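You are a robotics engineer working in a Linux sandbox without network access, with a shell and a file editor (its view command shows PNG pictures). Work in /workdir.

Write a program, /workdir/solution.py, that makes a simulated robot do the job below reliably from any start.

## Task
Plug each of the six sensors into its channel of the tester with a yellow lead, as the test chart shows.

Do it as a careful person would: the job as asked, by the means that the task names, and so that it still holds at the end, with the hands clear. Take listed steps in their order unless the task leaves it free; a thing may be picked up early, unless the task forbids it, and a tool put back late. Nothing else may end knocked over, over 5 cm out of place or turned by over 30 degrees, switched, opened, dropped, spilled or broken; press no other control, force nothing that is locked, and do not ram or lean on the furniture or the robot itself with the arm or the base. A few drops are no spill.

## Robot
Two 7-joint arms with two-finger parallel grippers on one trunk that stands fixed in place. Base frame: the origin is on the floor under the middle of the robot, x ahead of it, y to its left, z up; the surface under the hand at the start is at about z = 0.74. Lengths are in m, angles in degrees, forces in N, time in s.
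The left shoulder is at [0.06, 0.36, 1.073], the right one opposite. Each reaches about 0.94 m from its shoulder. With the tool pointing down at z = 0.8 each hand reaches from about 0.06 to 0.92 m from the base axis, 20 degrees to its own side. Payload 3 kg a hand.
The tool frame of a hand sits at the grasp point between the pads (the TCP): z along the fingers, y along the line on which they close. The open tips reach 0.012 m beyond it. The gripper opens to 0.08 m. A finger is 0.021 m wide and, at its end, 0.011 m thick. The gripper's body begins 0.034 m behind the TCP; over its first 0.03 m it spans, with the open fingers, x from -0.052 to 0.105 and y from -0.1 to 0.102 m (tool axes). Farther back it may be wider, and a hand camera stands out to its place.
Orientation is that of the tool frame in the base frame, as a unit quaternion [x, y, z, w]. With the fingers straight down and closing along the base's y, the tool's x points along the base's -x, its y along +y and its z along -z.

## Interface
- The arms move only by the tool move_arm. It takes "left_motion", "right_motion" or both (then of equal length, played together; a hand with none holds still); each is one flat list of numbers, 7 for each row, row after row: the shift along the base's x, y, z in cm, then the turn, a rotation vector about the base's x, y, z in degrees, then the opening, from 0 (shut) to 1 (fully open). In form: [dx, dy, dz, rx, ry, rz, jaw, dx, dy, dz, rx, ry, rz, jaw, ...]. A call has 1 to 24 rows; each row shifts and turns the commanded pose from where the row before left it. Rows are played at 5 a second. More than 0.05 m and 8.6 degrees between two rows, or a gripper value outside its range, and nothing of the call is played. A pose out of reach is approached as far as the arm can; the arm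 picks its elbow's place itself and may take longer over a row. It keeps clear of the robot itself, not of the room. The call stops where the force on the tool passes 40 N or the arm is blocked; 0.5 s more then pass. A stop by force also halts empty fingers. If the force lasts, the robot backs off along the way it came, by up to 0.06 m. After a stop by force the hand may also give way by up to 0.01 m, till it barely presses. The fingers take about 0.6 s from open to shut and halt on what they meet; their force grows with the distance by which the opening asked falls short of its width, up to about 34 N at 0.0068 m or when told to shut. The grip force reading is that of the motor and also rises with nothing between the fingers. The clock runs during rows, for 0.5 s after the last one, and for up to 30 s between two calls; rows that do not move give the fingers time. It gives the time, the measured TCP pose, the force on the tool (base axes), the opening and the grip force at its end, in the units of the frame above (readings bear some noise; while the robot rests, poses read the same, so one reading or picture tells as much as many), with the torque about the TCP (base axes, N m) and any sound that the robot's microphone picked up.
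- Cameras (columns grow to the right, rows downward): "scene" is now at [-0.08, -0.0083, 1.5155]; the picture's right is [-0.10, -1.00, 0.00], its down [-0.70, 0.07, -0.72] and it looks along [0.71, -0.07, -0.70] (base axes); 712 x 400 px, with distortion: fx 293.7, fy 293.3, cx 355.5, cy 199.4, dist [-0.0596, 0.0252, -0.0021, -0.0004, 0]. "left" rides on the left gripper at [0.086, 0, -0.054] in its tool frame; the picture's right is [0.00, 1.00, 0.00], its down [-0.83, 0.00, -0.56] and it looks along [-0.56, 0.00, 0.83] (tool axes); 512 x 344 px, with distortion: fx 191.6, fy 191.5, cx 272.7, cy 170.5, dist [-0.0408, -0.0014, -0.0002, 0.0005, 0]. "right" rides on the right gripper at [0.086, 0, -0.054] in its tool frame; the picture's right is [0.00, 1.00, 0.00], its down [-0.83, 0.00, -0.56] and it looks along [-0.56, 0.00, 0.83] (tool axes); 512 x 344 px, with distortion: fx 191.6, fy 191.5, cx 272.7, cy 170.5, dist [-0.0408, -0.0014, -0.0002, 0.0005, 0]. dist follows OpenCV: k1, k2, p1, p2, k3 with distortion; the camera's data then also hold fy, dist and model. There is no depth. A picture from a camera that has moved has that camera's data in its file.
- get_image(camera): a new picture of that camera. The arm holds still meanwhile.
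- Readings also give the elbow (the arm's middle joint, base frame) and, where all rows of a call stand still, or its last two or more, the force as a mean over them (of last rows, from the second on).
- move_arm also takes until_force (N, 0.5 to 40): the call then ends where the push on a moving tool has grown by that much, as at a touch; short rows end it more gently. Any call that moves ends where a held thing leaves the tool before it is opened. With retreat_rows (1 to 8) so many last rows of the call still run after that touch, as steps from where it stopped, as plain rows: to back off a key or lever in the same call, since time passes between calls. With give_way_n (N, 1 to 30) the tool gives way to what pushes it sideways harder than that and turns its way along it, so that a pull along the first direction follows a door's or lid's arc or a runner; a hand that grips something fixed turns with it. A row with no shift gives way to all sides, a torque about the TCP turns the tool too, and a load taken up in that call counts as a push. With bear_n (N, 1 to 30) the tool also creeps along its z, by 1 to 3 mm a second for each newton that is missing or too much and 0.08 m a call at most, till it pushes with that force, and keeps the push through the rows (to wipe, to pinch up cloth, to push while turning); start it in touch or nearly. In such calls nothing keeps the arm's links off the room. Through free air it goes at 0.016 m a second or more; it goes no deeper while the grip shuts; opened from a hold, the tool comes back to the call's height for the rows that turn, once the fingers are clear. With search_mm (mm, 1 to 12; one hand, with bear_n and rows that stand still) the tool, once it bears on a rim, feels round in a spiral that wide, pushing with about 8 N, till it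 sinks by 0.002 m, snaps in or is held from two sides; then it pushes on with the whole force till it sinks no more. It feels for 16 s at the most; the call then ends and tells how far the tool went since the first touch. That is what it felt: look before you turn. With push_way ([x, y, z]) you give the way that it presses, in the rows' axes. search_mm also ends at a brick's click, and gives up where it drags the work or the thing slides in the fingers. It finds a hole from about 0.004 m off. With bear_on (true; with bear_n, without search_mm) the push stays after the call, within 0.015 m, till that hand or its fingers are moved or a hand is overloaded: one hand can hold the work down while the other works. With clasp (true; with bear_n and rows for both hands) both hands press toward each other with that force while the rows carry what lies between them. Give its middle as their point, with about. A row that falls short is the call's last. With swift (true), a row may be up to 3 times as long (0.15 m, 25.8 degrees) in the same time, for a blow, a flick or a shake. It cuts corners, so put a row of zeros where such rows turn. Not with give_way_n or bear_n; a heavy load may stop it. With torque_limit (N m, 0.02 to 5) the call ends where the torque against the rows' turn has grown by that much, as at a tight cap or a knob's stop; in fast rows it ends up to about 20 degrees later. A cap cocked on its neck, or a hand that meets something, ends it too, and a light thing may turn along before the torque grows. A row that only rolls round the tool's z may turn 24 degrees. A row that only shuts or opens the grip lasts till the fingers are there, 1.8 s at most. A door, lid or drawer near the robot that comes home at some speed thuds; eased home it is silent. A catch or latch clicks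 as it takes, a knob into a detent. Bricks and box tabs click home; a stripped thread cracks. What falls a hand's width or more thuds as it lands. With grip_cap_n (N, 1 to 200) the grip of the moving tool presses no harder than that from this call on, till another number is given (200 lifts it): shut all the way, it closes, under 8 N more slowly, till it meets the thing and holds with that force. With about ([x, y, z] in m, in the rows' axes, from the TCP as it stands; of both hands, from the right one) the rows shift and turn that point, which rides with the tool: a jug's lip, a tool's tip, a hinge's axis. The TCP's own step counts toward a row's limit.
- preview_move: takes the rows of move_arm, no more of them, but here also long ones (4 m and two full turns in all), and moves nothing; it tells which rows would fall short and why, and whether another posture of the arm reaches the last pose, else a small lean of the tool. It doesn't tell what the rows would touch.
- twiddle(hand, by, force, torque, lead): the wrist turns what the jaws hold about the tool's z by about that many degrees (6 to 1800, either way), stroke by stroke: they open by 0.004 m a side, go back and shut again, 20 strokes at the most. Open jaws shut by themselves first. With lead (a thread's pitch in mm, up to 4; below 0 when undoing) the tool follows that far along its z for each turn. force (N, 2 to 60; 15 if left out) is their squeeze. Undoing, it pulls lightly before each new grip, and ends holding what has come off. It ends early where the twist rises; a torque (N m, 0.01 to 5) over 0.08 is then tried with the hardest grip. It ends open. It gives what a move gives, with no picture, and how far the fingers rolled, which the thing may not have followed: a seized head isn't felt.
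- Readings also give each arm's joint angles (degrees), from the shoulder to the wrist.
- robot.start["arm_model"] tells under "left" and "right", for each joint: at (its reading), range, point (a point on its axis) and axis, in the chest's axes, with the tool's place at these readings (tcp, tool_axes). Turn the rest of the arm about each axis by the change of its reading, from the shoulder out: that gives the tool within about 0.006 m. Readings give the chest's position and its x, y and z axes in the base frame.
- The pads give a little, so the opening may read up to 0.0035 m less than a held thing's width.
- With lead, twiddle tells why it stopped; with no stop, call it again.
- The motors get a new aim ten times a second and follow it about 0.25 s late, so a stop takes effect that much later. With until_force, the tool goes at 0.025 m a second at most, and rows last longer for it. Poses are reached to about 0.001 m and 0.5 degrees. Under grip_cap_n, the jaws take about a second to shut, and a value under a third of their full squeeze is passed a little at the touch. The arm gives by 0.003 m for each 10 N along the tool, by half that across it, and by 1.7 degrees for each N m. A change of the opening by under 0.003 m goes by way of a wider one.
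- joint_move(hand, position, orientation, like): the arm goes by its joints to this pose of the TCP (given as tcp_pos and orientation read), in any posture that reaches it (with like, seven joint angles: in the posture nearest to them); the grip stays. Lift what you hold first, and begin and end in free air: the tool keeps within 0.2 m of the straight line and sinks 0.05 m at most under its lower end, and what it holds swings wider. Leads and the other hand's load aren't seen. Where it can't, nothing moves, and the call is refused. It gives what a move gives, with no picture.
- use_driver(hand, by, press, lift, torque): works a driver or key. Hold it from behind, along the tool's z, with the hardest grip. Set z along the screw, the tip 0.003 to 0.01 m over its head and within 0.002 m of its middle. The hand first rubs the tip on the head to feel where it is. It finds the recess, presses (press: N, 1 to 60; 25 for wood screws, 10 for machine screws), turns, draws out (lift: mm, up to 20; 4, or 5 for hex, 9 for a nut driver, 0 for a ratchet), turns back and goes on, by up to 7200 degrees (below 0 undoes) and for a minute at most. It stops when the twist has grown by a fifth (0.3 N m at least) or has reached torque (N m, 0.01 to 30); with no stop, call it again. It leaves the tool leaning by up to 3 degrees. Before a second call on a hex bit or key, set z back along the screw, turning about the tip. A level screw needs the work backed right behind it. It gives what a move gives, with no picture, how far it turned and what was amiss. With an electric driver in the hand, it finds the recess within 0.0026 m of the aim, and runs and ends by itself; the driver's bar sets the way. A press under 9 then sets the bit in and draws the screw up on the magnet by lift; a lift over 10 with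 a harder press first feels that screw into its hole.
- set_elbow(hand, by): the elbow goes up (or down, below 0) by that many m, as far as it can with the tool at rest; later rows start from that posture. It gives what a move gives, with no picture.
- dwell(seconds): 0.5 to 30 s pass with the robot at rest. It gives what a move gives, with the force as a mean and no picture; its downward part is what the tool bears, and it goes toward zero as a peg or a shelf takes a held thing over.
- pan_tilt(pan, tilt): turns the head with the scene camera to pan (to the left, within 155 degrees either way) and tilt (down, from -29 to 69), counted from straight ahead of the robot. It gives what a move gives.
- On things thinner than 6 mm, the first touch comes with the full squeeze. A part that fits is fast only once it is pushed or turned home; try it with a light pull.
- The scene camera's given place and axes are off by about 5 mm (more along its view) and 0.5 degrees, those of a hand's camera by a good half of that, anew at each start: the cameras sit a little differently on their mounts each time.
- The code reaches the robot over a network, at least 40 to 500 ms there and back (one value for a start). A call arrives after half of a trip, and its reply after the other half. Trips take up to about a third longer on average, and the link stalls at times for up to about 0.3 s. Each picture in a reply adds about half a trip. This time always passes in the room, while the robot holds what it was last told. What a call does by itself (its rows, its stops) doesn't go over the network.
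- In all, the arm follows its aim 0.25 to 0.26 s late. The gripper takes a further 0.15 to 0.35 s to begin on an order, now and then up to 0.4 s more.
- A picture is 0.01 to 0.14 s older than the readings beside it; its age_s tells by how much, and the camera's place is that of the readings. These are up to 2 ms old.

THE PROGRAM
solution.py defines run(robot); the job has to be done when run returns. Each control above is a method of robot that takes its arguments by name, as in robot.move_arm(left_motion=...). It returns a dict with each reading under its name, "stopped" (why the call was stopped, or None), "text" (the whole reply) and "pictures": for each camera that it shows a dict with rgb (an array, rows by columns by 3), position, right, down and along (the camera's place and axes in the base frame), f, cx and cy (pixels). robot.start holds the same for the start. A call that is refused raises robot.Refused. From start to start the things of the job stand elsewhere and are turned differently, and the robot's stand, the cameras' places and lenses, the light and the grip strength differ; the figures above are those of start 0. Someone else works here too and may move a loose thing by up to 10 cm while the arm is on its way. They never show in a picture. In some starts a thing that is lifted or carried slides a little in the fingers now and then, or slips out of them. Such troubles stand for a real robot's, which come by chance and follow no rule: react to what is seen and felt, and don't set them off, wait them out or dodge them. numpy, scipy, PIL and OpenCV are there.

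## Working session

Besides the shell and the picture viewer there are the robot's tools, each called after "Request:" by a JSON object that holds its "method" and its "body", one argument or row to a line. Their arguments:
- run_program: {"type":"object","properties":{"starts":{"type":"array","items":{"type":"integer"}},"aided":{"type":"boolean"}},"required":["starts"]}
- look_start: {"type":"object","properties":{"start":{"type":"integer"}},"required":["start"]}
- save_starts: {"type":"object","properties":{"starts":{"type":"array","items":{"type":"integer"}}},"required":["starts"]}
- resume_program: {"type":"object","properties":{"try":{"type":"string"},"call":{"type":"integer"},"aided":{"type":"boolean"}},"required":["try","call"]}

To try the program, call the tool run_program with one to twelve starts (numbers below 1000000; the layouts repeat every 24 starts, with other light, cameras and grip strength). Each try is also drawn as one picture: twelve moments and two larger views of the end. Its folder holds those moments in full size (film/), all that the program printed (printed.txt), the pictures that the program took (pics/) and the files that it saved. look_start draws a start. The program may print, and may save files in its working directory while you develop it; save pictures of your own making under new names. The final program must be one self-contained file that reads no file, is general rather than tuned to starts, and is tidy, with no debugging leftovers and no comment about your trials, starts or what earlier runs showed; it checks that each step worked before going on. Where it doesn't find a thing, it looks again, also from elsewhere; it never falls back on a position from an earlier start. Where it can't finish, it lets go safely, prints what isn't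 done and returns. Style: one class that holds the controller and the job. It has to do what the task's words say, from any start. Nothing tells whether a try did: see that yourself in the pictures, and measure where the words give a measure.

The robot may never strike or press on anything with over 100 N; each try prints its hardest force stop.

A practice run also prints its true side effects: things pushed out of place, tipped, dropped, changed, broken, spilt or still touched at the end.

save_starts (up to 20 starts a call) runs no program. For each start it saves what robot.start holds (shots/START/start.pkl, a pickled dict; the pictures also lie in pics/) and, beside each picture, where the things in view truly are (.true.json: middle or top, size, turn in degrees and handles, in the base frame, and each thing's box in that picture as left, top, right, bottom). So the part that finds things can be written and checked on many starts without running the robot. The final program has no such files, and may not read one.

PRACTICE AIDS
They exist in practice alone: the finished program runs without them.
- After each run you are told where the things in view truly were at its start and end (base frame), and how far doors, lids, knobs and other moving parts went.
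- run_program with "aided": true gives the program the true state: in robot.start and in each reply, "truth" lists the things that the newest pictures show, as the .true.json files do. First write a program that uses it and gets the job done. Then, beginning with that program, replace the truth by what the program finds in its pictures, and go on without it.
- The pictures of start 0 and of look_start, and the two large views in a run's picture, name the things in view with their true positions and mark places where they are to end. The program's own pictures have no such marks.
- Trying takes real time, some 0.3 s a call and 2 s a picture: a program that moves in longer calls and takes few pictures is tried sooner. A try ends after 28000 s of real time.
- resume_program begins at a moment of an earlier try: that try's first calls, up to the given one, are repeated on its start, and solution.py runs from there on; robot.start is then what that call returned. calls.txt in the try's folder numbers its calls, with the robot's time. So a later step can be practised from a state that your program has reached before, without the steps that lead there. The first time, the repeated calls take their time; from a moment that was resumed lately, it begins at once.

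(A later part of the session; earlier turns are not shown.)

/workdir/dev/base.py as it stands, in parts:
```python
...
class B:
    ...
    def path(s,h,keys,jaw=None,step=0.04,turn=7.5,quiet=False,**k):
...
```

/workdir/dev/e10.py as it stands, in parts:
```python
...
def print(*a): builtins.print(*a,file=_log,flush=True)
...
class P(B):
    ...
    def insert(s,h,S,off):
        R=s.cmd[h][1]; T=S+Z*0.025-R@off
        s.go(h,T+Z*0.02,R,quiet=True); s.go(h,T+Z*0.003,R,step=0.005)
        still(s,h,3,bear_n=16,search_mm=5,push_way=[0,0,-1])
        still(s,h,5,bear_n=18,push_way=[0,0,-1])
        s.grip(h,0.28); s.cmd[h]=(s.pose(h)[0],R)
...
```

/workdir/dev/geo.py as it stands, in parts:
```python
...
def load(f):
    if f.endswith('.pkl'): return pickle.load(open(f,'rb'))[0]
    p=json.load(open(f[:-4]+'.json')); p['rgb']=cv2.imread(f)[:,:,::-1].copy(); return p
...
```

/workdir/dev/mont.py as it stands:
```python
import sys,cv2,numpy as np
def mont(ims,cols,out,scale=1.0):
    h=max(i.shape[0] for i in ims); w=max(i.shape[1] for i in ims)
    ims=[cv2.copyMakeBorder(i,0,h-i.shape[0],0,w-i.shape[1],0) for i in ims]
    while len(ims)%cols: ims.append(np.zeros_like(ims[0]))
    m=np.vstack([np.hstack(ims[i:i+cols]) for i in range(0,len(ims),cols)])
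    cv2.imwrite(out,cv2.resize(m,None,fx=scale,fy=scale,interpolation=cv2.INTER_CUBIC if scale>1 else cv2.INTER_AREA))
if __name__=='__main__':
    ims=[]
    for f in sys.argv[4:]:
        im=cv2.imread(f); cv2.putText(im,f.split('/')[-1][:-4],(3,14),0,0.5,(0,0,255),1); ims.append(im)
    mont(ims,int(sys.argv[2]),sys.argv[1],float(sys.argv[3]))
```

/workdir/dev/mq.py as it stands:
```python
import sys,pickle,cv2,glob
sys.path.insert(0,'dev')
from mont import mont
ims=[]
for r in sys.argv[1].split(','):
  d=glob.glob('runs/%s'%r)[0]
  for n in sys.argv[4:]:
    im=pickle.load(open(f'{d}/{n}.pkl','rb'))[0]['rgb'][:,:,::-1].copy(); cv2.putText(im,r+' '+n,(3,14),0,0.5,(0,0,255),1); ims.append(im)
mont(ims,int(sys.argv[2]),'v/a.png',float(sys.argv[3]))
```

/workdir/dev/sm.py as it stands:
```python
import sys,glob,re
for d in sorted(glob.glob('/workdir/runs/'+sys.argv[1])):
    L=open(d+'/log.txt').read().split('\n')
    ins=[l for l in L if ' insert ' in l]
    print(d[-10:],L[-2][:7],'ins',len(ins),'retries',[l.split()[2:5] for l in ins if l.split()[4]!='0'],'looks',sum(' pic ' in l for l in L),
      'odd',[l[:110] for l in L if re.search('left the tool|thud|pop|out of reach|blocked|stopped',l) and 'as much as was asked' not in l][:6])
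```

Request:
{"method": "run_program", "body": {
  "starts": [2041,2044,2047,2025,2026,2027,2028,2029,2030,2031,2032,2033],
  "aided": true
}}

```text
start 2041: the program ran to its end; ended at 725 s after 347 calls; force stops 0; side effects: none; picture: runs/021_start2041/film.png
truly, at the start (base frame, m): test lead middle [0.719, 0.388, 0.743]; test plug middle [0.672, 0.278, 0.747], turned 97.0 degrees; test plug middle [0.719, 0.269, 0.747], turned -48.0 degrees; test lead middle [0.698, 0.297, 0.744]; test plug middle [0.667, 0.183, 0.747], turned 69.0 degrees; test plug middle [0.715, 0.181, 0.747], turned 91.0 degrees; test lead middle [0.841, 0.346, 0.743]; test plug middle [0.798, 0.234, 0.747], turned 87.0 degrees; test plug middle [0.845, 0.226, 0.747], turned 66.0 degrees; test lead middle [0.55, -0.361, 0.742]; test plug middle [0.578, -0.245, 0.747], turned -67.0 degrees; test plug middle [0.621, -0.265, 0.747], turned -47.0 degrees; test lead middle [0.679, -0.362, 0.743]; test plug middle [0.666, -0.244, 0.747], turned -89.0 degrees; test plug middle [0.714, -0.248, 0.747], turned -108.0 degrees; test lead middle [0.83, -0.391, 0.743]
truly, at the end (base frame, m): test lead middle [0.72, -0.025, 0.818]; test plug middle [0.65, -0.054, 0.817], turned -90.0 degrees; test plug middle [0.78, 0.042, 0.817], turned -91.0 degrees; test lead middle [0.711, 0.034, 0.81]; test plug middle [0.649, 0.09, 0.817], turned -90.0 degrees; test plug middle [0.78, -0.006, 0.817], turned -90.0 degrees; test lead middle [0.716, 0.042, 0.816]; test plug middle [0.65, 0.042, 0.817], turned -90.0 degrees; test plug middle [0.78, 0.09, 0.817], turned -90.0 degrees; test lead middle [0.719, -0.098, 0.812]; test plug middle [0.65, -0.15, 0.817], turned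 90.0 degrees; test plug middle [0.78, -0.054, 0.817], turned 91.0 degrees; test lead middle [0.718, -0.038, 0.815]; test plug middle [0.65, -0.006, 0.817], turned 90.0 degrees; test plug middle [0.78, -0.102, 0.817], turned 91.0 degrees; test lead middle [0.718, -0.102, 0.813]
All six sensors are connected.

start 2044: the program ran to its end; ended at 675 s after 352 calls; force stops 0; side effects: none; picture: runs/021_start2044/film.png
truly, at the start (base frame, m): test lead middle [0.609, 0.318, 0.743]; test plug middle [0.594, 0.2, 0.747], turned 100.0 degrees; test plug middle [0.641, 0.203, 0.747], turned 80.0 degrees; test lead middle [0.726, 0.342, 0.743]; test plug middle [0.702, 0.225, 0.747], turned 96.0 degrees; test plug middle [0.75, 0.225, 0.747], turned 76.0 degrees; test lead middle [0.84, 0.305, 0.743]; test plug middle [0.863, 0.188, 0.747], turned 119.0 degrees; test plug middle [0.907, 0.206, 0.747], turned 99.0 degrees; test lead middle [0.619, -0.348, 0.743]; test plug middle [0.583, -0.234, 0.747], turned -78.0 degrees; test plug middle [0.631, -0.229, 0.747], turned -97.0 degrees; test lead middle [0.751, -0.341, 0.743]; test plug middle [0.697, -0.235, 0.747], turned -69.0 degrees; test plug middle [0.743, -0.222, 0.747], turned -88.0 degrees; test lead middle [0.886, -0.368, 0.743]
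truly, at the end (base frame, m): test lead middle [0.714, 0.035, 0.816]; test plug middle [0.65, 0.09, 0.817], turned -90.0 degrees; test plug middle [0.78, -0.006, 0.818], turned -91.0 degrees; test lead middle [0.718, -0.025, 0.818]; test plug middle [0.65, -0.054, 0.817], turned -90.0 degrees; test plug middle [0.78, 0.042, 0.817], turned -92.0 degrees; test lead middle [0.73, 0.002, 0.888]; test plug middle [0.78, 0.09, 0.817], turned -91.0 degrees; test plug middle [0.65, 0.042, 0.817], turned -90.0 degrees; test lead middle [0.719, -0.098, 0.814]; test plug middle [0.65, -0.15, 0.817], turned 90.0 degrees; test plug middle [0.781, -0.054, 0.818], turned 91.0 degrees; test lead middle [0.719, -0.037, 0.816]; test plug middle [0.65, -0.006, 0.817], turned 90.0 degrees; test plug middle [0.78, -0.102, 0.817], turned 91.0 degrees; test lead middle [0.728, -0.062, 0.884]
All six sensors are connected.

start 2047: the program ran to its end; ended at 763 s after 390 calls; force stops 0; side effects: none; picture: runs/021_start2047/film.png
truly, at the start (base frame, m): test lead middle [0.624, 0.328, 0.743]; test plug middle [0.614, 0.209, 0.747], turned 89.0 degrees; test plug middle [0.662, 0.215, 0.747], turned 96.0 degrees; test lead middle [0.639, 0.243, 0.744]; test plug middle [0.684, 0.132, 0.747], turned 81.0 degrees; test plug middle [0.724, 0.158, 0.747], turned 23.0 degrees; test lead middle [0.79, 0.32, 0.743]; test plug middle [0.767, 0.202, 0.747], turned 97.0 degrees; test plug middle [0.815, 0.203, 0.747], turned 76.0 degrees; test lead middle [0.648, -0.411, 0.743]; test plug middle [0.616, -0.296, 0.747], turned -80.0 degrees; test plug middle [0.664, -0.293, 0.747], turned -99.0 degrees; test lead middle [0.732, -0.341, 0.743]; test plug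 middle [0.699, -0.226, 0.747], turned -80.0 degrees; test plug middle [0.747, -0.223, 0.747], turned -99.0 degrees; test lead middle [0.871, -0.334, 0.743]
truly, at the end (base frame, m): test lead middle [0.649, 0.34, 0.744]; test plug middle [0.631, 0.224, 0.748], turned 73.0 degrees; test plug middle [0.662, 0.23, 0.747], turned -84.0 degrees; test lead middle [0.717, 0.035, 0.813]; test plug middle [0.65, 0.09, 0.817], turned -90.0 degrees; test plug middle [0.78, -0.006, 0.817], turned -91.0 degrees; test lead middle [0.719, -0.025, 0.817]; test plug middle [0.65, -0.054, 0.817], turned -90.0 degrees; test plug middle [0.78, 0.042, 0.817], turned -90.0 degrees; test lead middle [0.719, -0.098, 0.812]; test plug middle [0.65, -0.15, 0.817], turned 90.0 degrees; test plug middle [0.78, -0.054, 0.817], turned 90.0 degrees; test lead middle [0.72, -0.038, 0.814]; test plug middle [0.65, -0.006, 0.817], turned 90.0 degrees; test plug middle [0.78, -0.102, 0.817], turned 91.0 degrees; test lead middle [0.732, -0.062, 0.885]
600 !! setback something is in the way of the fingers
617 !! setback something is in the way of the fingers
635 !! setback something is in the way of the fingers
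653 !! setback something is in the way of the fingers
671 !! setback something is in the way of the fingers
688 !! setback something is in the way of the fingers
706 !! setback something is in the way of the fingers
724 !! setback something is in the way of the fingers
742 !! setback something is in the way of the fingers
756 !! setback the plug isn't where it was
Stopped: the plug isn't where it was
Not connected, counted from the left: sensors 2

start 2025: the program ran to its end; ended at 746 s after 341 calls; force stops 0; side effects: none; picture: runs/021_start2025/film.png
truly, at the start (base frame, m): test lead middle [0.654, 0.288, 0.743]; test plug middle [0.58, 0.194, 0.747], turned 70.0 degrees; test plug middle [0.623, 0.172, 0.747], turned 49.0 degrees; test lead middle [0.74, 0.296, 0.743]; test plug middle [0.722, 0.178, 0.747], turned 99.0 degrees; test plug middle [0.77, 0.18, 0.747], turned 79.0 degrees; test lead middle [0.908, 0.324, 0.743]; test plug middle [0.867, 0.212, 0.747], turned 88.0 degrees; test plug middle [0.915, 0.205, 0.747], turned 68.0 degrees; test lead middle [0.674, -0.35, 0.744]; test plug middle [0.599, -0.259, 0.747], turned -158.0 degrees; test plug middle [0.64, -0.235, 0.747], turned -163.0 degrees; test lead middle [0.719, -0.356, 0.744]; test plug middle [0.703, -0.235, 0.747], turned -83.0 degrees; test plug middle [0.749, -0.244, 0.747], turned 159.0 degrees; test lead middle [0.835, -0.393, 0.743]
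truly, at the end (base frame, m): test lead middle [0.717, 0.037, 0.813]; test plug middle [0.65, 0.09, 0.817], turned -90.0 degrees; test plug middle [0.779, -0.006, 0.818], turned -92.0 degrees; test lead middle [0.721, -0.023, 0.814]; test plug middle [0.651, -0.054, 0.818], turned -91.0 degrees; test plug middle [0.779, 0.042, 0.818], turned -89.0 degrees; test lead middle [0.728, 0.004, 0.89]; test plug middle [0.78, 0.091, 0.817], turned -91.0 degrees; test plug middle [0.65, 0.042, 0.817], turned -90.0 degrees; test lead middle [0.713, -0.092, 0.812]; test plug middle [0.65, -0.15, 0.817], turned 90.0 degrees; test plug middle [0.78, -0.054, 0.817], turned 91.0 degrees; test lead middle [0.748, 0.011, 0.848]; test plug middle [0.65, -0.005, 0.818], turned -90.0 degrees; test plug middle [0.78, -0.103, 0.82], turned -91.0 degrees; test lead middle [0.717, -0.101, 0.816]
All six sensors are connected.

start 2026: the program ran to its end; ended at 727 s after 343 calls; force stops 0; side effects: none; picture: runs/021_start2026/film.png
truly, at the start (base frame, m): test lead middle [0.603, 0.297, 0.743]; test plug middle [0.588, 0.178, 0.747], turned 100.0 degrees; test plug middle [0.636, 0.181, 0.747], turned 80.0 degrees; test lead middle [0.683, 0.329, 0.743]; test plug middle [0.708, 0.212, 0.747], turned 120.0 degrees; test plug middle [0.752, 0.232, 0.747], turned 100.0 degrees; test lead middle [0.785, 0.295, 0.743]; test plug middle [0.824, 0.182, 0.747], turned 127.0 degrees; test plug middle [0.865, 0.206, 0.747], turned 106.0 degrees; test lead middle [0.607, -0.334, 0.743]; test plug middle [0.587, -0.216, 0.747], turned -86.0 degrees; test plug middle [0.635, -0.218, 0.747], turned -105.0 degrees; test lead middle [0.709, -0.384, 0.744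]; test plug middle [0.693, -0.263, 0.747], turned -59.0 degrees; test plug middle [0.739, -0.272, 0.747], turned -90.0 degrees; test lead middle [0.758, -0.361, 0.743]
truly, at the end (base frame, m): test lead middle [0.713, 0.035, 0.817]; test plug middle [0.65, 0.09, 0.817], turned -90.0 degrees; test plug middle [0.78, -0.006, 0.817], turned -91.0 degrees; test lead middle [0.716, -0.02, 0.814]; test plug middle [0.65, -0.054, 0.817], turned -91.0 degrees; test plug middle [0.779, 0.042, 0.817], turned -92.0 degrees; test lead middle [0.704, 0.058, 0.867]; test plug middle [0.65, 0.042, 0.817], turned -90.0 degrees; test plug middle [0.78, 0.09, 0.817], turned -92.0 degrees; test lead middle [0.718, -0.098, 0.813]; test plug middle [0.65, -0.15, 0.817], turned 90.0 degrees; test plug middle [0.78, -0.054, 0.817], turned 91.0 degrees; test lead middle [0.75, 0.013, 0.834]; test plug middle [0.78, -0.101, 0.82], turned 89.0 degrees; test plug middle [0.651, -0.005, 0.819], turned 90.0 degrees; test lead middle [0.72, -0.1, 0.813]
All six sensors are connected.

start 2027: the program ran to its end; ended at 838 s after 348 calls; force stops 3, the hardest at 40 N; side effects: none; picture: runs/021_start2027/film.png
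truly, at the start (base frame, m): test lead middle [0.59, 0.322, 0.743]; test plug middle [0.591, 0.202, 0.747], turned 108.0 degrees; test plug middle [0.638, 0.212, 0.747], turned 88.0 degrees; test lead middle [0.713, 0.336, 0.744]; test plug middle [0.704, 0.216, 0.747], turned 34.0 degrees; test plug middle [0.751, 0.222, 0.747], turned 56.0 degrees; test lead middle [0.786, 0.303, 0.743]; test plug middle [0.804, 0.186, 0.747], turned 104.0 degrees; test plug middle [0.85, 0.2, 0.747], turned -178.0 degrees; test lead middle [0.635, -0.37, 0.743]; test plug middle [0.593, -0.258, 0.747], turned -75.0 degrees; test plug middle [0.64, -0.251, 0.747], turned -95.0 degrees; test lead middle [0.686, -0.313, 0.743]; test plug middle [0.688, -0.19, 0.747], turned -173.0 degrees; test plug middle [0.73, -0.213, 0.747], turned -114.0 degrees; test lead middle [0.796, -0.378, 0.743]
truly, at the end (base frame, m): test lead middle [0.695, 0.006, 0.827]; test plug middle [0.65, 0.09, 0.817], turned -91.0 degrees; test plug middle [0.78, -0.006, 0.818], turned -89.0 degrees; test lead middle [0.713, 0.336, 0.744]; test plug middle [0.704, 0.216, 0.747], turned 34.0 degrees; test plug middle [0.751, 0.222, 0.747], turned 56.0 degrees; test lead middle [0.786, 0.303, 0.743]; test plug middle [0.804, 0.186, 0.747], turned 104.0 degrees; test plug middle [0.85, 0.2, 0.747], turned -178.0 degrees; test lead middle [0.692, -0.036, 0.85]; test plug middle [0.78, -0.053, 0.818], turned 92.0 degrees; test plug middle [0.65, -0.15, 0.817], turned 89.0 degrees; test lead middle [0.738, -0.336, 0.746]; test plug middle [0.675, -0.36, 0.747], turned -125.0 degrees; test plug middle [0.711, -0.298, 0.75], turned -17.0 degrees; test lead middle [0.796, -0.378, 0.743]
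534 !! setback a plug doesn't go in
607 !! setback the hanging plug wasn't caught
630 !! setback the hanging plug wasn't caught
653 !! setback the hanging plug wasn't caught
676 !! setback the hanging plug wasn't caught
698 !! setback the hanging plug wasn't caught
726 !! setback the hanging plug wasn't caught
749 !! setback the hanging plug wasn't caught
771 !! setback the hanging plug wasn't caught
794 !! setback the hanging plug wasn't caught
Stopped: the hanging plug wasn't caught
Not connected, counted from the left: sensors 2 3 4 5

start 2028: the program ran to its end; ended at 742 s after 358 calls; force stops 0; side effects: none; picture: runs/021_start2028/film.png
truly, at the start (base frame, m): test lead middle [0.664, 0.307, 0.744]; test plug middle [0.578, 0.224, 0.747], turned -14.0 degrees; test plug middle [0.617, 0.197, 0.747], turned 14.0 degrees; test lead middle [0.731, 0.327, 0.745]; test plug middle [0.696, 0.212, 0.747], turned -27.0 degrees; test plug middle [0.742, 0.208, 0.747], turned -161.0 degrees; test lead middle [0.791, 0.282, 0.744]; test plug middle [0.804, 0.163, 0.747], turned 154.0 degrees; test plug middle [0.85, 0.177, 0.747], turned -175.0 degrees; test lead middle [0.641, -0.366, 0.744]; test plug middle [0.573, -0.267, 0.747], turned 12.0 degrees; test plug middle [0.617, -0.249, 0.747], turned -31.0 degrees; test lead middle [0.715, -0.367, 0.744]; test plug middle [0.71, -0.248, 0.747], turned -28.0 degrees; test plug middle [0.757, -0.255, 0.747], turned 175.0 degrees; test lead middle [0.811, -0.363, 0.743]
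truly, at the end (base frame, m): test lead middle [0.699, 0.024, 0.825]; test plug middle [0.65, 0.09, 0.817], turned -90.0 degrees; test plug middle [0.78, -0.006, 0.817], turned -92.0 degrees; test lead middle [0.725, -0.041, 0.915]; test plug middle [0.779, 0.042, 0.817], turned 0.0 degrees; test plug middle [0.65, -0.054, 0.817], turned 180.0 degrees; test lead middle [0.727, 0.002, 0.886]; test plug middle [0.78, 0.09, 0.817], turned -91.0 degrees; test plug middle [0.649, 0.042, 0.817], turned -90.0 degrees; test lead middle [0.717, -0.097, 0.812]; test plug middle [0.65, -0.15, 0.817], turned 90.0 degrees; test plug middle [0.78, -0.053, 0.818], turned 92.0 degrees; test lead middle [0.75, 0.013, 0.844]; test plug middle [0.78, -0.101, 0.818], turned 89.0 degrees; test plug middle [0.65, -0.005, 0.818], turned 90.0 degrees; test lead middle [0.718, -0.101, 0.814]
651 !! setback the hanging plug wasn't caught
All six sensors are connected.

start 2029: the program ran to its end; ended at 819 s after 363 calls; force stops 0; side effects: none; picture: runs/021_start2029/film.png
truly, at the start (base frame, m): test lead middle [0.594, 0.295, 0.743]; test plug middle [0.589, 0.175, 0.747], turned 105.0 degrees; test plug middle [0.636, 0.183, 0.747], turned 85.0 degrees; test lead middle [0.677, 0.32, 0.743]; test plug middle [0.705, 0.203, 0.747], turned 122.0 degrees; test plug middle [0.749, 0.224, 0.747], turned 101.0 degrees; test lead middle [0.781, 0.295, 0.743]; test plug middle [0.798, 0.176, 0.747], turned 116.0 degrees; test plug middle [0.843, 0.192, 0.747], turned 95.0 degrees; test lead middle [0.582, -0.343, 0.743]; test plug middle [0.598, -0.225, 0.747], turned -103.0 degrees; test plug middle [0.643, -0.241, 0.747], turned -122.0 degrees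; test lead middle [0.755, -0.375, 0.743]; test plug middle [0.719, -0.261, 0.747], turned -78.0 degrees; test plug middle [0.767, -0.256, 0.747], turned -97.0 degrees; test lead middle [0.892, -0.333, 0.743]
truly, at the end (base frame, m): test lead middle [0.717, 0.038, 0.816]; test plug middle [0.65, 0.09, 0.817], turned -90.0 degrees; test plug middle [0.78, -0.005, 0.817], turned -91.0 degrees; test lead middle [0.719, -0.024, 0.817]; test plug middle [0.65, -0.054, 0.817], turned -90.0 degrees; test plug middle [0.78, 0.042, 0.817], turned -91.0 degrees; test lead middle [0.719, 0.043, 0.814]; test plug middle [0.65, 0.042, 0.817], turned -90.0 degrees; test plug middle [0.78, 0.091, 0.817], turned -91.0 degrees; test lead middle [0.719, -0.099, 0.812]; test plug middle [0.651, -0.15, 0.817], turned 91.0 degrees; test plug middle [0.78, -0.054, 0.817], turned 91.0 degrees; test lead middle [0.719, -0.037, 0.814]; test plug middle [0.65, -0.006, 0.817], turned 90.0 degrees; test plug middle [0.78, -0.102, 0.817], turned 92.0 degrees; test lead middle [0.728, -0.066, 0.895]
All six sensors are connected.

start 2030: the program ran to its end; ended at 933 s after 472 calls; force stops 0; side effects: none; picture: runs/021_start2030/film.png
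truly, at the start (base frame, m): test lead middle [0.571, 0.329, 0.743]; test plug middle [0.572, 0.209, 0.747], turned 108.0 degrees; test plug middle [0.619, 0.219, 0.747], turned 88.0 degrees; test lead middle [0.699, 0.331, 0.743]; test plug middle [0.674, 0.214, 0.747], turned 96.0 degrees; test plug middle [0.722, 0.214, 0.747], turned 76.0 degrees; test lead middle [0.859, 0.313, 0.743]; test plug middle [0.878, 0.195, 0.747], turned 117.0 degrees; test plug middle [0.923, 0.212, 0.747], turned 96.0 degrees; test lead middle [0.603, -0.408, 0.743]; test plug middle [0.585, -0.29, 0.747], turned -85.0 degrees; test plug middle [0.633, -0.292, 0.747], turned 87.0 degrees; test lead middle [0.686, -0.328, 0.743]; test plug middle [0.62, -0.224, 0.747], turned 135.0 degrees; test plug middle [0.668, -0.22, 0.747], turned -88.0 degrees; test lead middle [0.81, -0.396, 0.743]
truly, at the end (base frame, m): test lead middle [0.718, 0.037, 0.813]; test plug middle [0.65, 0.09, 0.817], turned -90.0 degrees; test plug middle [0.78, -0.006, 0.818], turned -91.0 degrees; test lead middle [0.72, -0.023, 0.815]; test plug middle [0.65, -0.054, 0.817], turned -90.0 degrees; test plug middle [0.78, 0.042, 0.817], turned -91.0 degrees; test lead middle [0.728, 0.001, 0.885]; test plug middle [0.78, 0.09, 0.817], turned -91.0 degrees; test plug middle [0.65, 0.042, 0.817], turned -90.0 degrees; test lead middle [0.717, -0.041, 0.815]; test plug middle [0.65, -0.006, 0.817], turned 90.0 degrees; test plug middle [0.78, -0.102, 0.817], turned 91.0 degrees; test lead middle [0.705, -0.096, 0.821]; test plug middle [0.649, -0.15, 0.818], turned 91.0 degrees; test plug middle [0.78, -0.054, 0.817], turned 91.0 degrees; test lead middle [0.713, -0.099, 0.82]
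91 !! setback the hanging plug wasn't caught
109 !! setback the hanging plug wasn't caught
272 !! setback a plug doesn't go in
All six sensors are connected.

start 2031: the program ran to its end; ended at 731 s after 346 calls; force stops 0; side effects: none; picture: runs/021_start2031/film.png
truly, at the start (base frame, m): test lead middle [0.624, 0.298, 0.743]; test plug middle [0.6, 0.18, 0.747], turned 96.0 degrees; test plug middle [0.648, 0.18, 0.747], turned 76.0 degrees; test lead middle [0.731, 0.345, 0.743]; test plug middle [0.687, 0.234, 0.747], turned 78.0 degrees; test plug middle [0.734, 0.225, 0.747], turned 69.0 degrees; test lead middle [0.805, 0.347, 0.743]; test plug middle [0.794, 0.231, 0.747], turned 109.0 degrees; test plug middle [0.841, 0.231, 0.747], turned -73.0 degrees; test lead middle [0.625, -0.353, 0.743]; test plug middle [0.605, -0.236, 0.747], turned -86.0 degrees; test plug middle [0.653, -0.237, 0.747], turned -105.0 degrees; test lead middle [0.748, -0.393, 0.743]; test plug middle [0.712, -0.279, 0.747], turned -78.0 degrees; test plug middle [0.76, -0.274, 0.747], turned -97.0 degrees; test lead middle [0.883, -0.379, 0.743]
truly, at the end (base frame, m): test lead middle [0.714, 0.038, 0.818]; test plug middle [0.65, 0.09, 0.817], turned -90.0 degrees; test plug middle [0.78, -0.006, 0.817], turned -93.0 degrees; test lead middle [0.718, -0.023, 0.818]; test plug middle [0.65, -0.054, 0.817], turned -90.0 degrees; test plug middle [0.78, 0.043, 0.817], turned -90.0 degrees; test lead middle [0.717, 0.043, 0.814]; test plug middle [0.65, 0.042, 0.817], turned -91.0 degrees; test plug middle [0.78, 0.09, 0.817], turned -92.0 degrees; test lead middle [0.718, -0.099, 0.812]; test plug middle [0.65, -0.15, 0.817], turned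 90.0 degrees; test plug middle [0.78, -0.054, 0.817], turned 92.0 degrees; test lead middle [0.718, -0.038, 0.814]; test plug middle [0.65, -0.006, 0.817], turned 90.0 degrees; test plug middle [0.78, -0.102, 0.817], turned 92.0 degrees; test lead middle [0.729, -0.065, 0.89]
All six sensors are connected.

start 2032: the program ran to its end; ended at 810 s after 342 calls; force stops 0; side effects: none; picture: runs/021_start2032/film.png
truly, at the start (base frame, m): test lead middle [0.617, 0.298, 0.743]; test plug middle [0.612, 0.178, 0.747], turned 105.0 degrees; test plug middle [0.659, 0.186, 0.747], turned 85.0 degrees; test lead middle [0.753, 0.305, 0.743]; test plug middle [0.717, 0.191, 0.747], turned 90.0 degrees; test plug middle [0.765, 0.186, 0.747], turned 70.0 degrees; test lead middle [0.852, 0.334, 0.743]; test plug middle [0.801, 0.225, 0.747], turned 83.0 degrees; test plug middle [0.848, 0.214, 0.747], turned 63.0 degrees; test lead middle [0.653, -0.353, 0.743]; test plug middle [0.618, -0.238, 0.747], turned -79.0 degrees; test plug middle [0.666, -0.234, 0.747], turned -98.0 degrees; test lead middle [0.743, -0.349, 0.743]; test plug middle [0.709, -0.234, 0.747], turned -79.0 degrees; test plug middle [0.757, -0.231, 0.747], turned -98.0 degrees; test lead middle [0.895, -0.393, 0.743]
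truly, at the end (base frame, m): test lead middle [0.713, 0.036, 0.816]; test plug middle [0.65, 0.09, 0.817], turned -90.0 degrees; test plug middle [0.78, -0.006, 0.817], turned -91.0 degrees; test lead middle [0.717, -0.024, 0.818]; test plug middle [0.65, -0.054, 0.817], turned -90.0 degrees; test plug middle [0.78, 0.042, 0.817], turned -91.0 degrees; test lead middle [0.73, 0.004, 0.89]; test plug middle [0.78, 0.09, 0.817], turned -90.0 degrees; test plug middle [0.65, 0.042, 0.817], turned -90.0 degrees; test lead middle [0.719, -0.098, 0.812]; test plug middle [0.65, -0.15, 0.817], turned 90.0 degrees; test plug middle [0.78, -0.054, 0.817], turned 91.0 degrees; test lead middle [0.718, -0.038, 0.814]; test plug middle [0.65, -0.006, 0.817], turned 90.0 degrees; test plug middle [0.78, -0.102, 0.817], turned 91.0 degrees; test lead middle [0.725, -0.063, 0.889]
All six sensors are connected.

start 2033: the program ran to its end; ended at 730 s after 359 calls; force stops 0; side effects: none; picture: runs/021_start2033/film.png
truly, at the start (base frame, m): test lead middle [0.658, 0.354, 0.743]; test plug middle [0.618, 0.242, 0.747], turned 88.0 degrees; test plug middle [0.665, 0.235, 0.747], turned 68.0 degrees; test lead middle [0.771, 0.337, 0.743]; test plug middle [0.711, 0.233, 0.747], turned 78.0 degrees; test plug middle [0.757, 0.218, 0.747], turned 57.0 degrees; test lead middle [0.862, 0.32, 0.743]; test plug middle [0.814, 0.21, 0.747], turned 84.0 degrees; test plug middle [0.861, 0.2, 0.747], turned 63.0 degrees; test lead middle [0.628, -0.393, 0.743]; test plug middle [0.605, -0.276, 0.747], turned -84.0 degrees; test plug middle [0.653, -0.277, 0.747], turned -103.0 degrees; test lead middle [0.762, -0.386, 0.744]; test plug middle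 [0.709, -0.279, 0.747], turned 42.0 degrees; test plug middle [0.756, -0.266, 0.747], turned -76.0 degrees; test lead middle [0.797, -0.348, 0.743]
truly, at the end (base frame, m): test lead middle [0.716, 0.036, 0.817]; test plug middle [0.65, 0.09, 0.817], turned -90.0 degrees; test plug middle [0.78, -0.006, 0.817], turned -92.0 degrees; test lead middle [0.717, -0.025, 0.817]; test plug middle [0.65, -0.054, 0.817], turned -90.0 degrees; test plug middle [0.78, 0.042, 0.817], turned -91.0 degrees; test lead middle [0.729, 0.001, 0.883]; test plug middle [0.78, 0.091, 0.817], turned -92.0 degrees; test plug middle [0.649, 0.042, 0.817], turned -90.0 degrees; test lead middle [0.719, -0.099, 0.812]; test plug middle [0.65, -0.15, 0.817], turned 90.0 degrees; test plug middle [0.78, -0.054, 0.817], turned 92.0 degrees; test lead middle [0.719, -0.038, 0.815]; test plug middle [0.65, -0.006, 0.817], turned 90.0 degrees; test plug middle [0.78, -0.103, 0.817], turned 91.0 degrees; test lead middle [0.719, -0.103, 0.814]
All six sensors are connected.
```

```bash
cd /workdir; python3 dev/sm.py '021*' | cut -c1-600; grep -E "plans|relook|down|pic" runs/021_start2047/log.txt | awk '$1>580 && $1<640' | cut -c1-220
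```

```text
_start2025  745.6  ins 12 retries [] looks 72 odd [' 123.6   >> the right tool went since the first touch: [0.0004, -0.0007, -0.0067] | heard: snap | stopped in r', ' 153.3   >> the left tool went since the first touch: [-0.0003, 0.0, -0.0067] | heard: snap | stopped in row 3', ' 240.7   >> the left tool went since the first touch: [-0.0009, -0.0043, -0.0053] | stopped in row 3 (left han', ' 273.1   >> the right tool went since the first touch: [-0.0004, 0.0, -0.0069] | heard: snap | stopped in row ', ' 359.8   >> the right tool went since the first touch: [-0.0002, 0.0029, -0.0078] | heard: s
_start2026  727.1  ins 12 retries [] looks 72 odd [' 122.8   >> the right tool went since the first touch: [-0.0016, 0.0013, -0.0092] | heard: snap | stopped in r', ' 153.2   >> the left tool went since the first touch: [-0.0004, 0.0001, -0.0068] | heard: snap | stopped in ro', ' 234.6   >> the left tool went since the first touch: [-0.0013, 0.0007, -0.0081] | heard: snap | stopped in ro', ' 264.1   >> the right tool went since the first touch: [-0.0003, -0.0002, -0.0069] | heard: snap | stopped in ', ' 345.4   >> the right tool went since the first touch: [-0.0011, 0.0025, -0.0091] | heard: s
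_start2027  837.6  ins 11 retries [['left', '8', '1'], ['left', '8', '2'], ['left', '8', '3'], ['left', '8', '4'], ['left', '8', '5']] looks 88 odd [' 139.6   >> the right tool went since the first touch: [0.0, 0.0019, -0.005] | stopped in row 3 (right hand): ', ' 174.4   >> the left tool went since the first touch: [-0.0001, 0.0001, -0.006] | heard: snap | stopped in row', ' 265.9   >> the left tool went since the first touch: [0.0, -0.0019, -0.0091] | heard: snap | stopped in row 3', ' 297.5   >> the right tool went since the first touch: [-0.0004, 0.0, -0.0062] | heard: snap | stopped in ro
_start2028  741.8  ins 12 retries [] looks 77 odd [' 123.4   >> the right tool went since the first touch: [-0.0004, 0.0031, -0.0055] | stopped in row 3 (right ha', ' 159.2   >> the left tool went since the first touch: [0.0, 0.0001, -0.0066] | heard: snap | stopped in row 3 ', ' 238.8   >> the left tool went since the first touch: [-0.0001, 0.0006, -0.0069] | heard: snap | stopped in ro', ' 268.4   >> the right tool went since the first touch: [-0.0007, -0.0002, -0.007] | heard: snap | stopped in r', ' 350.3   >> the right tool went since the first touch: [-0.0001, -0.0005, -0.007] | heard: s
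_start2029  818.6  ins 12 retries [] looks 84 odd [' 143.7   >> the right tool went since the first touch: [-0.0013, -0.0003, -0.0082] | heard: snap | stopped in ', ' 175.4   >> the left tool went since the first touch: [-0.0004, 0.0001, -0.0067] | heard: snap | stopped in ro', ' 282.5   >> the left tool went since the first touch: [-0.0006, -0.0001, -0.0085] | heard: snap | stopped in r', ' 316.8   >> the right tool went since the first touch: [-0.0003, -0.0002, -0.0068] | heard: snap | stopped in ', ' 405.3   >> the right tool went since the first touch: [-0.0011, -0.001, -0.0082] | heard: s
_start2030  932.9  ins 19 retries [['left', '11', '1'], ['left', '11', '2'], ['left', '11', '3'], ['left', '11', '4'], ['left', '11', '5']] looks 90 odd [' 149.3   >> the right tool went since the first touch: [-0.0009, 0.0004, -0.0085] | heard: snap | stopped in r', ' 182.3   >> the left tool went since the first touch: [-0.0063, -0.0033, -0.0076] | stopped in row 3 (left han', ' 199.2   >> the left tool went since the first touch: [-0.0073, -0.0037, -0.0076] | stopped in row 3 (left han', ' 214.5   >> the left tool went since the first touch: [0.0018, 0.0012, -0.0028] | stopped in row 3 (lef
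_start2031  730.9  ins 12 retries [] looks 72 odd [' 129.4   >> the right tool went since the first touch: [-0.001, 0.0001, -0.0065] | heard: snap | stopped in ro', ' 158.3   >> the left tool went since the first touch: [-0.0005, 0.0, -0.0069] | heard: snap | stopped in row 3', ' 240.9   >> the left tool went since the first touch: [0.0002, 0.0007, -0.0069] | heard: snap | stopped in row', ' 269.6   >> the right tool went since the first touch: [-0.0004, -0.0001, -0.0067] | heard: snap | stopped in ', ' 348.2   >> the right tool went since the first touch: [-0.0011, 0.0009, -0.0091] | heard: s
_start2032  809.9  ins 12 retries [] looks 72 odd [' 140.9   >> the right tool went since the first touch: [0.0002, -0.0004, -0.0068] | heard: snap | stopped in r', ' 173.1   >> the left tool went since the first touch: [-0.0001, -0.0001, -0.0064] | heard: snap | stopped in r', ' 263.7   >> the left tool went since the first touch: [0.0001, 0.0002, -0.0066] | heard: snap | stopped in row', ' 295.9   >> the right tool went since the first touch: [-0.0004, -0.0001, -0.0062] | heard: snap | stopped in ', ' 386.4   >> the right tool went since the first touch: [-0.0001, -0.0003, -0.0069] | heard: 
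_start2033  730.2  ins 12 retries [] looks 78 odd [' 122.2   >> the right tool went since the first touch: [0.0001, -0.0009, -0.007] | heard: snap | stopped in ro', ' 152.6   >> the left tool went since the first touch: [-0.0004, 0.0017, -0.0083] | heard: snap | stopped in ro', ' 232.8   >> the left tool went since the first touch: [-0.0019, 0.0, -0.0086] | heard: snap | stopped in row 3', ' 262.0   >> the right tool went since the first touch: [-0.0005, -0.0001, -0.0067] | heard: snap | stopped in ', ' 342.4   >> the right tool went since the first touch: [0.0002, -0.0005, -0.0063] | heard: s
_start2041  724.4  ins 12 retries [] looks 72 odd [' 123.8   >> the right tool went since the first touch: [0.0002, 0.0, -0.0063] | heard: snap | stopped in row 3', ' 154.2   >> the left tool went since the first touch: [-0.0001, -0.0001, -0.0064] | heard: snap | stopped in r', ' 235.7   >> the left tool went since the first touch: [0.0004, 0.0004, -0.0065] | heard: snap | stopped in row', ' 265.2   >> the right tool went since the first touch: [0.0, 0.0, -0.0064] | heard: snap | stopped in row 3 (r', ' 345.2   >> the right tool went since the first touch: [0.0, -0.0006, -0.0066] | heard: snap
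_start2044  674.9  ins 12 retries [] looks 72 odd [' 113.3   >> the right tool went since the first touch: [0.0025, 0.0014, -0.0074] | heard: snap | stopped in ro', ' 142.8   >> the left tool went since the first touch: [-0.0001, -0.0001, -0.0065] | heard: snap | stopped in r', ' 218.1   >> the left tool went since the first touch: [0.0, 0.0, -0.0063] | heard: snap | stopped in row 3 (le', ' 245.9   >> the right tool went since the first touch: [-0.0002, -0.0001, -0.0061] | heard: snap | stopped in ', ' 320.0   >> the right tool went since the first touch: [0.0002, -0.0005, -0.0068] | heard: s
_start2047  763.2  ins 10 retries [] looks 80 odd [' 116.0   >> the right tool went since the first touch: [0.0004, -0.0008, -0.0064] | heard: snap | stopped in r', ' 143.9   >> the left tool went since the first touch: [-0.0003, -0.0002, -0.0064] | heard: snap | stopped in r', ' 219.1   >> the left tool went since the first touch: [0.0003, -0.0015, -0.0091] | heard: snap | stopped in ro', ' 252.3   >> the right tool went since the first touch: [-0.0011, -0.0006, -0.0067] | heard: snap | stopped in ', ' 328.3   >> the right tool went since the first touch: [0.0001, -0.0008, -0.0069] | heard: s
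 590.5   pic 60 left []
 590.5 plans [(19.5, array([0.6347, 0.2242]), 0.85, array([ 77., -31.,   0.]), True), (20.7, array([0.6593, 0.2316]), 0.8, array([110., -31.,   0.]), True)] 2
 596.3   pic 61 left []
 596.3 relook [(array([-0.0044, -0.0003,  0.    ]), 0.82838845)]
 599.6 down [ 0.0007  0.0002  0.0115 -0.0904  0.0511 -0.1018] [-0.1, 1.0, 1.1]
 607.2   pic 62 left []
 607.2 plans [(21.0, array([0.6593, 0.2317]), 0.78, array([111., -31.,   0.]), True), (22.9, array([0.6346, 0.2249]), 0.81, array([ 76., -31.,   0.]), True)] 4
 613.9   pic 63 left []
 613.9 relook [(array([ 0.0014, -0.0017,  0.    ]), 0.99565566)]
 617.1 down [0.0002 0.0002 0.0123 0.071  0.1178 0.2561] [0.2, -0.8, 1.8]
 624.9   pic 64 left []
 624.9 plans [(23.1, array([0.6349, 0.2231]), 0.8, array([ 79., -31.,   0.]), True), (24.1, array([0.6599, 0.2308]), 0.79, array([111., -31.,   0.]), True)] 5
 632.0   pic 65 left []
 632.0 relook [(array([-0.0046,  0.0001,  0.    ]), 0.977435)]
 635.4 down [ 0.0006  0.0006  0.0117 -0.0245  0.2274 -0.4475] [-0.7, -0.1, 0.1]
```

```bash
cd /workdir; for r in 2019 2025 2026; do d=$(ls -d runs/02*_start$r | tail -1); ls $d/p*.pkl | tail -2; done > /tmp/l; python3 - <<'E'
import sys,pickle
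sys.path.insert(0,'dev')
from mont import mont
ims=[pickle.load(open(f.strip(),'rb'))[0]['rgb'][20:230,90:430,::-1].copy() for f in open('/tmp/l')]
mont(ims,2,'v/a.png',2)
E
```

```text
(no output)
```

View /workdir/v/a.png

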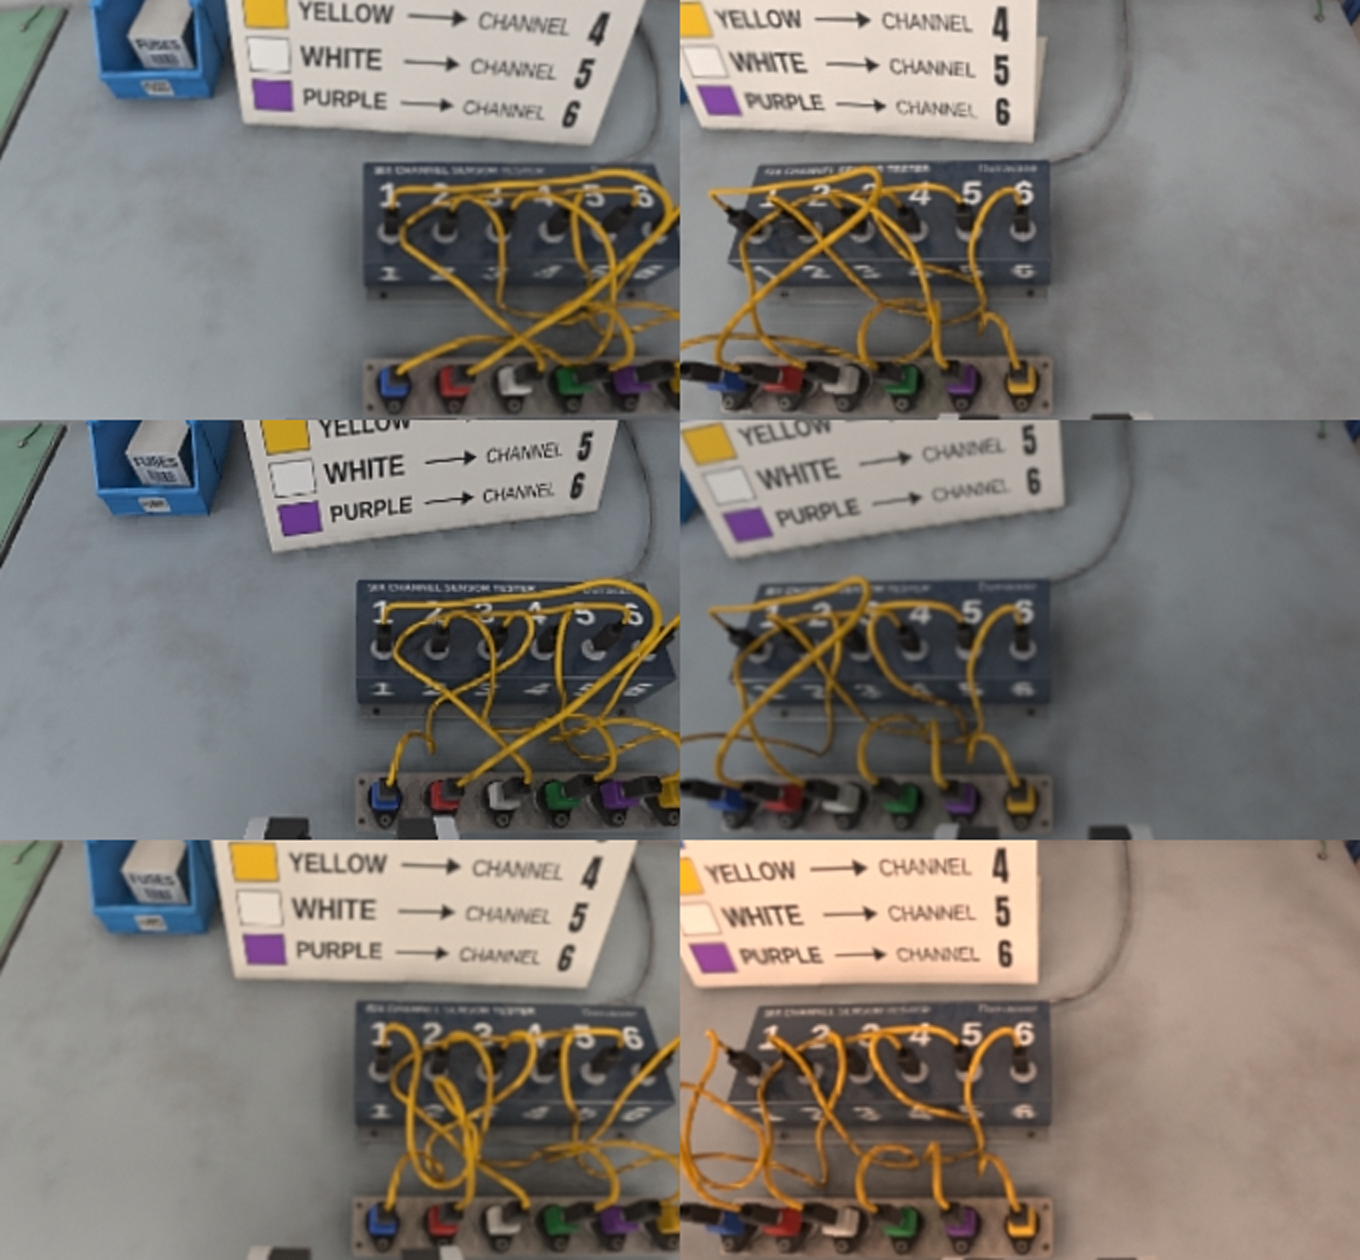

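```bash
cd /workdir; python3 - <<'E'
import pickle,glob,numpy as np
for r in ('021_start2025','021_start2026','020_start2019','021_start2028'):
    out=[]
    for f in sorted(glob.glob(f'runs/{r}/p*.pkl')):
        d=pickle.load(open(f,'rb'))
        for t in d[2] or []:
            if t['name']=='test plug' and np.linalg.norm(np.subtract(t['centre'],(0.78,-0.102,0.83)))<0.05: out.append((f[-7:-4],round(d[1]['time']),t['centre'],t['tilt']))
    print(r,out[:7],out[-1])
E
awk '$1>335 && $1<400' runs/021_start2025/log.txt | grep -E "pic|insert|HELD|>>" | cut -c1-200; ls runs/021_start2025/film
```

```text
021_start2025 [('019', 139, [0.78, -0.054, 0.817], 1), ('020', 167, [0.78, -0.054, 0.817], 1), ('021', 176, [0.78, -0.054, 0.817], 1), ('022', 200, [0.78, -0.054, 0.817], 1), ('023', 200, [0.78, -0.054, 0.817], 1), ('024', 200, [0.78, -0.054, 0.817], 1), ('025', 202, [0.78, -0.054, 0.817], 1)] ('071', 740, [0.78, -0.103, 0.82], 2)
021_start2026 [('019', 138, [0.78, -0.054, 0.817], 1), ('020', 167, [0.78, -0.054, 0.817], 1), ('021', 174, [0.78, -0.054, 0.817], 1), ('022', 197, [0.78, -0.054, 0.817], 1), ('023', 197, [0.78, -0.054, 0.817], 1), ('024', 197, [0.78, -0.054, 0.817], 1), ('025', 200, [0.78, -0.054, 0.817], 1)] ('071', 722, [0.78, -0.101, 0.82], 3)
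020_start2019 [('019', 124, [0.78, -0.054, 0.817], 1), ('020', 151, [0.78, -0.054, 0.817], 1), ('021', 158, [0.78, -0.054, 0.817], 1), ('022', 169, [0.78, -0.054, 0.817], 1), ('023', 176, [0.78, -0.054, 0.817], 1), ('024', 198, [0.78, -0.054, 0.817], 1), ('025', 198, [0.78, -0.054, 0.817], 1)] ('078', 686, [0.78, -0.054, 0.817], 1)
021_start2028 [('038', 342, [0.781, -0.103, 0.866], 0), ('039', 366, [0.78, -0.102, 0.817], 1), ('040', 392, [0.78, -0.102, 0.817], 1), ('041', 399, [0.78, -0.102, 0.817], 1), ('042', 422, [0.78, -0.102, 0.817], 1), ('043', 422, [0.78, -0.102, 0.817], 1), ('044', 422, [0.78, -0.102, 0.817], 1)] ('076', 737, [0.78, -0.101, 0.818], 4)
 349.7   pic 38 right [([0.625, -0.061, 0.909], -90.0, 1), ([0.782, -0.104, 0.868], -90.0, 8)]
 349.7 HELD right true-mine [-0.4 -2.2  0. ] tilt 8 yaw -90.0
 359.8   >> the right tool went since the first touch: [-0.0002, 0.0029, -0.0078] | heard: snap | stopped in row 3 (right hand): it sank and bears again, or is held from two sides; the commanded pose 
 359.8 insert right 4 0 1 [-0.3  4.  -8.6]
 374.9   pic 39 left [([0.625, -0.061, 0.909], -90.0, 1)]
 374.9 HELD left true-mine [-1.5  0.6  0.9] tilt 1 yaw -90.0
 389.6   >> the left tool went since the first touch: [0.0001, -0.0001, -0.0065] | heard: snap | stopped in row 3 (left hand): it sank and bears again, or is held from two sides; the commanded pose is
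 389.6 insert left 8 0 1 [  0.7  -0.8 -10.6]
00_0s.png
01_29s.png
02_67s.png
03_96s.png
04_124s.png
05_182s.png
06_228s.png
07_316s.png
08_404s.png
09_504s.png
10_696s.png
11_746s.png
```

```bash
cd /workdir; python3 - <<'E'
import pickle,glob,numpy as np
for r in ('021_start2025','021_start2026','020_start2019','021_start2028'):
    out=[];last=None
    for f in sorted(glob.glob(f'runs/{r}/p*.pkl')):
        d=pickle.load(open(f,'rb'))
        for t in d[2] or []:
            if t['name']=='test plug' and np.linalg.norm(np.subtract(t['centre'],(0.78,-0.102,0.82)))<0.02 and (t['centre'],t['tilt'])!=last: last=(t['centre'],t['tilt']); out.append((f[-7:-4],round(d[1]['time']),t['centre'],t['tilt']))
    print(r,out)
E
python3 dev/mq.py 021_start2025,021_start2026 4 0.75 p038 p039 p040 p050
```

```text
021_start2025 [('039', 375, [0.78, -0.101, 0.819], 4), ('040', 404, [0.78, -0.101, 0.819], 3), ('049', 490, [0.78, -0.103, 0.82], 2)]
021_start2026 [('039', 360, [0.78, -0.101, 0.818], 4), ('040', 387, [0.78, -0.101, 0.818], 3), ('049', 473, [0.78, -0.101, 0.82], 3)]
020_start2019 [('046', 361, [0.78, -0.102, 0.817], 0), ('056', 459, [0.78, -0.102, 0.82], 1)]
021_start2028 [('039', 366, [0.78, -0.102, 0.817], 1), ('049', 472, [0.78, -0.1, 0.818], 4), ('074', 708, [0.78, -0.101, 0.818], 4)]
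```

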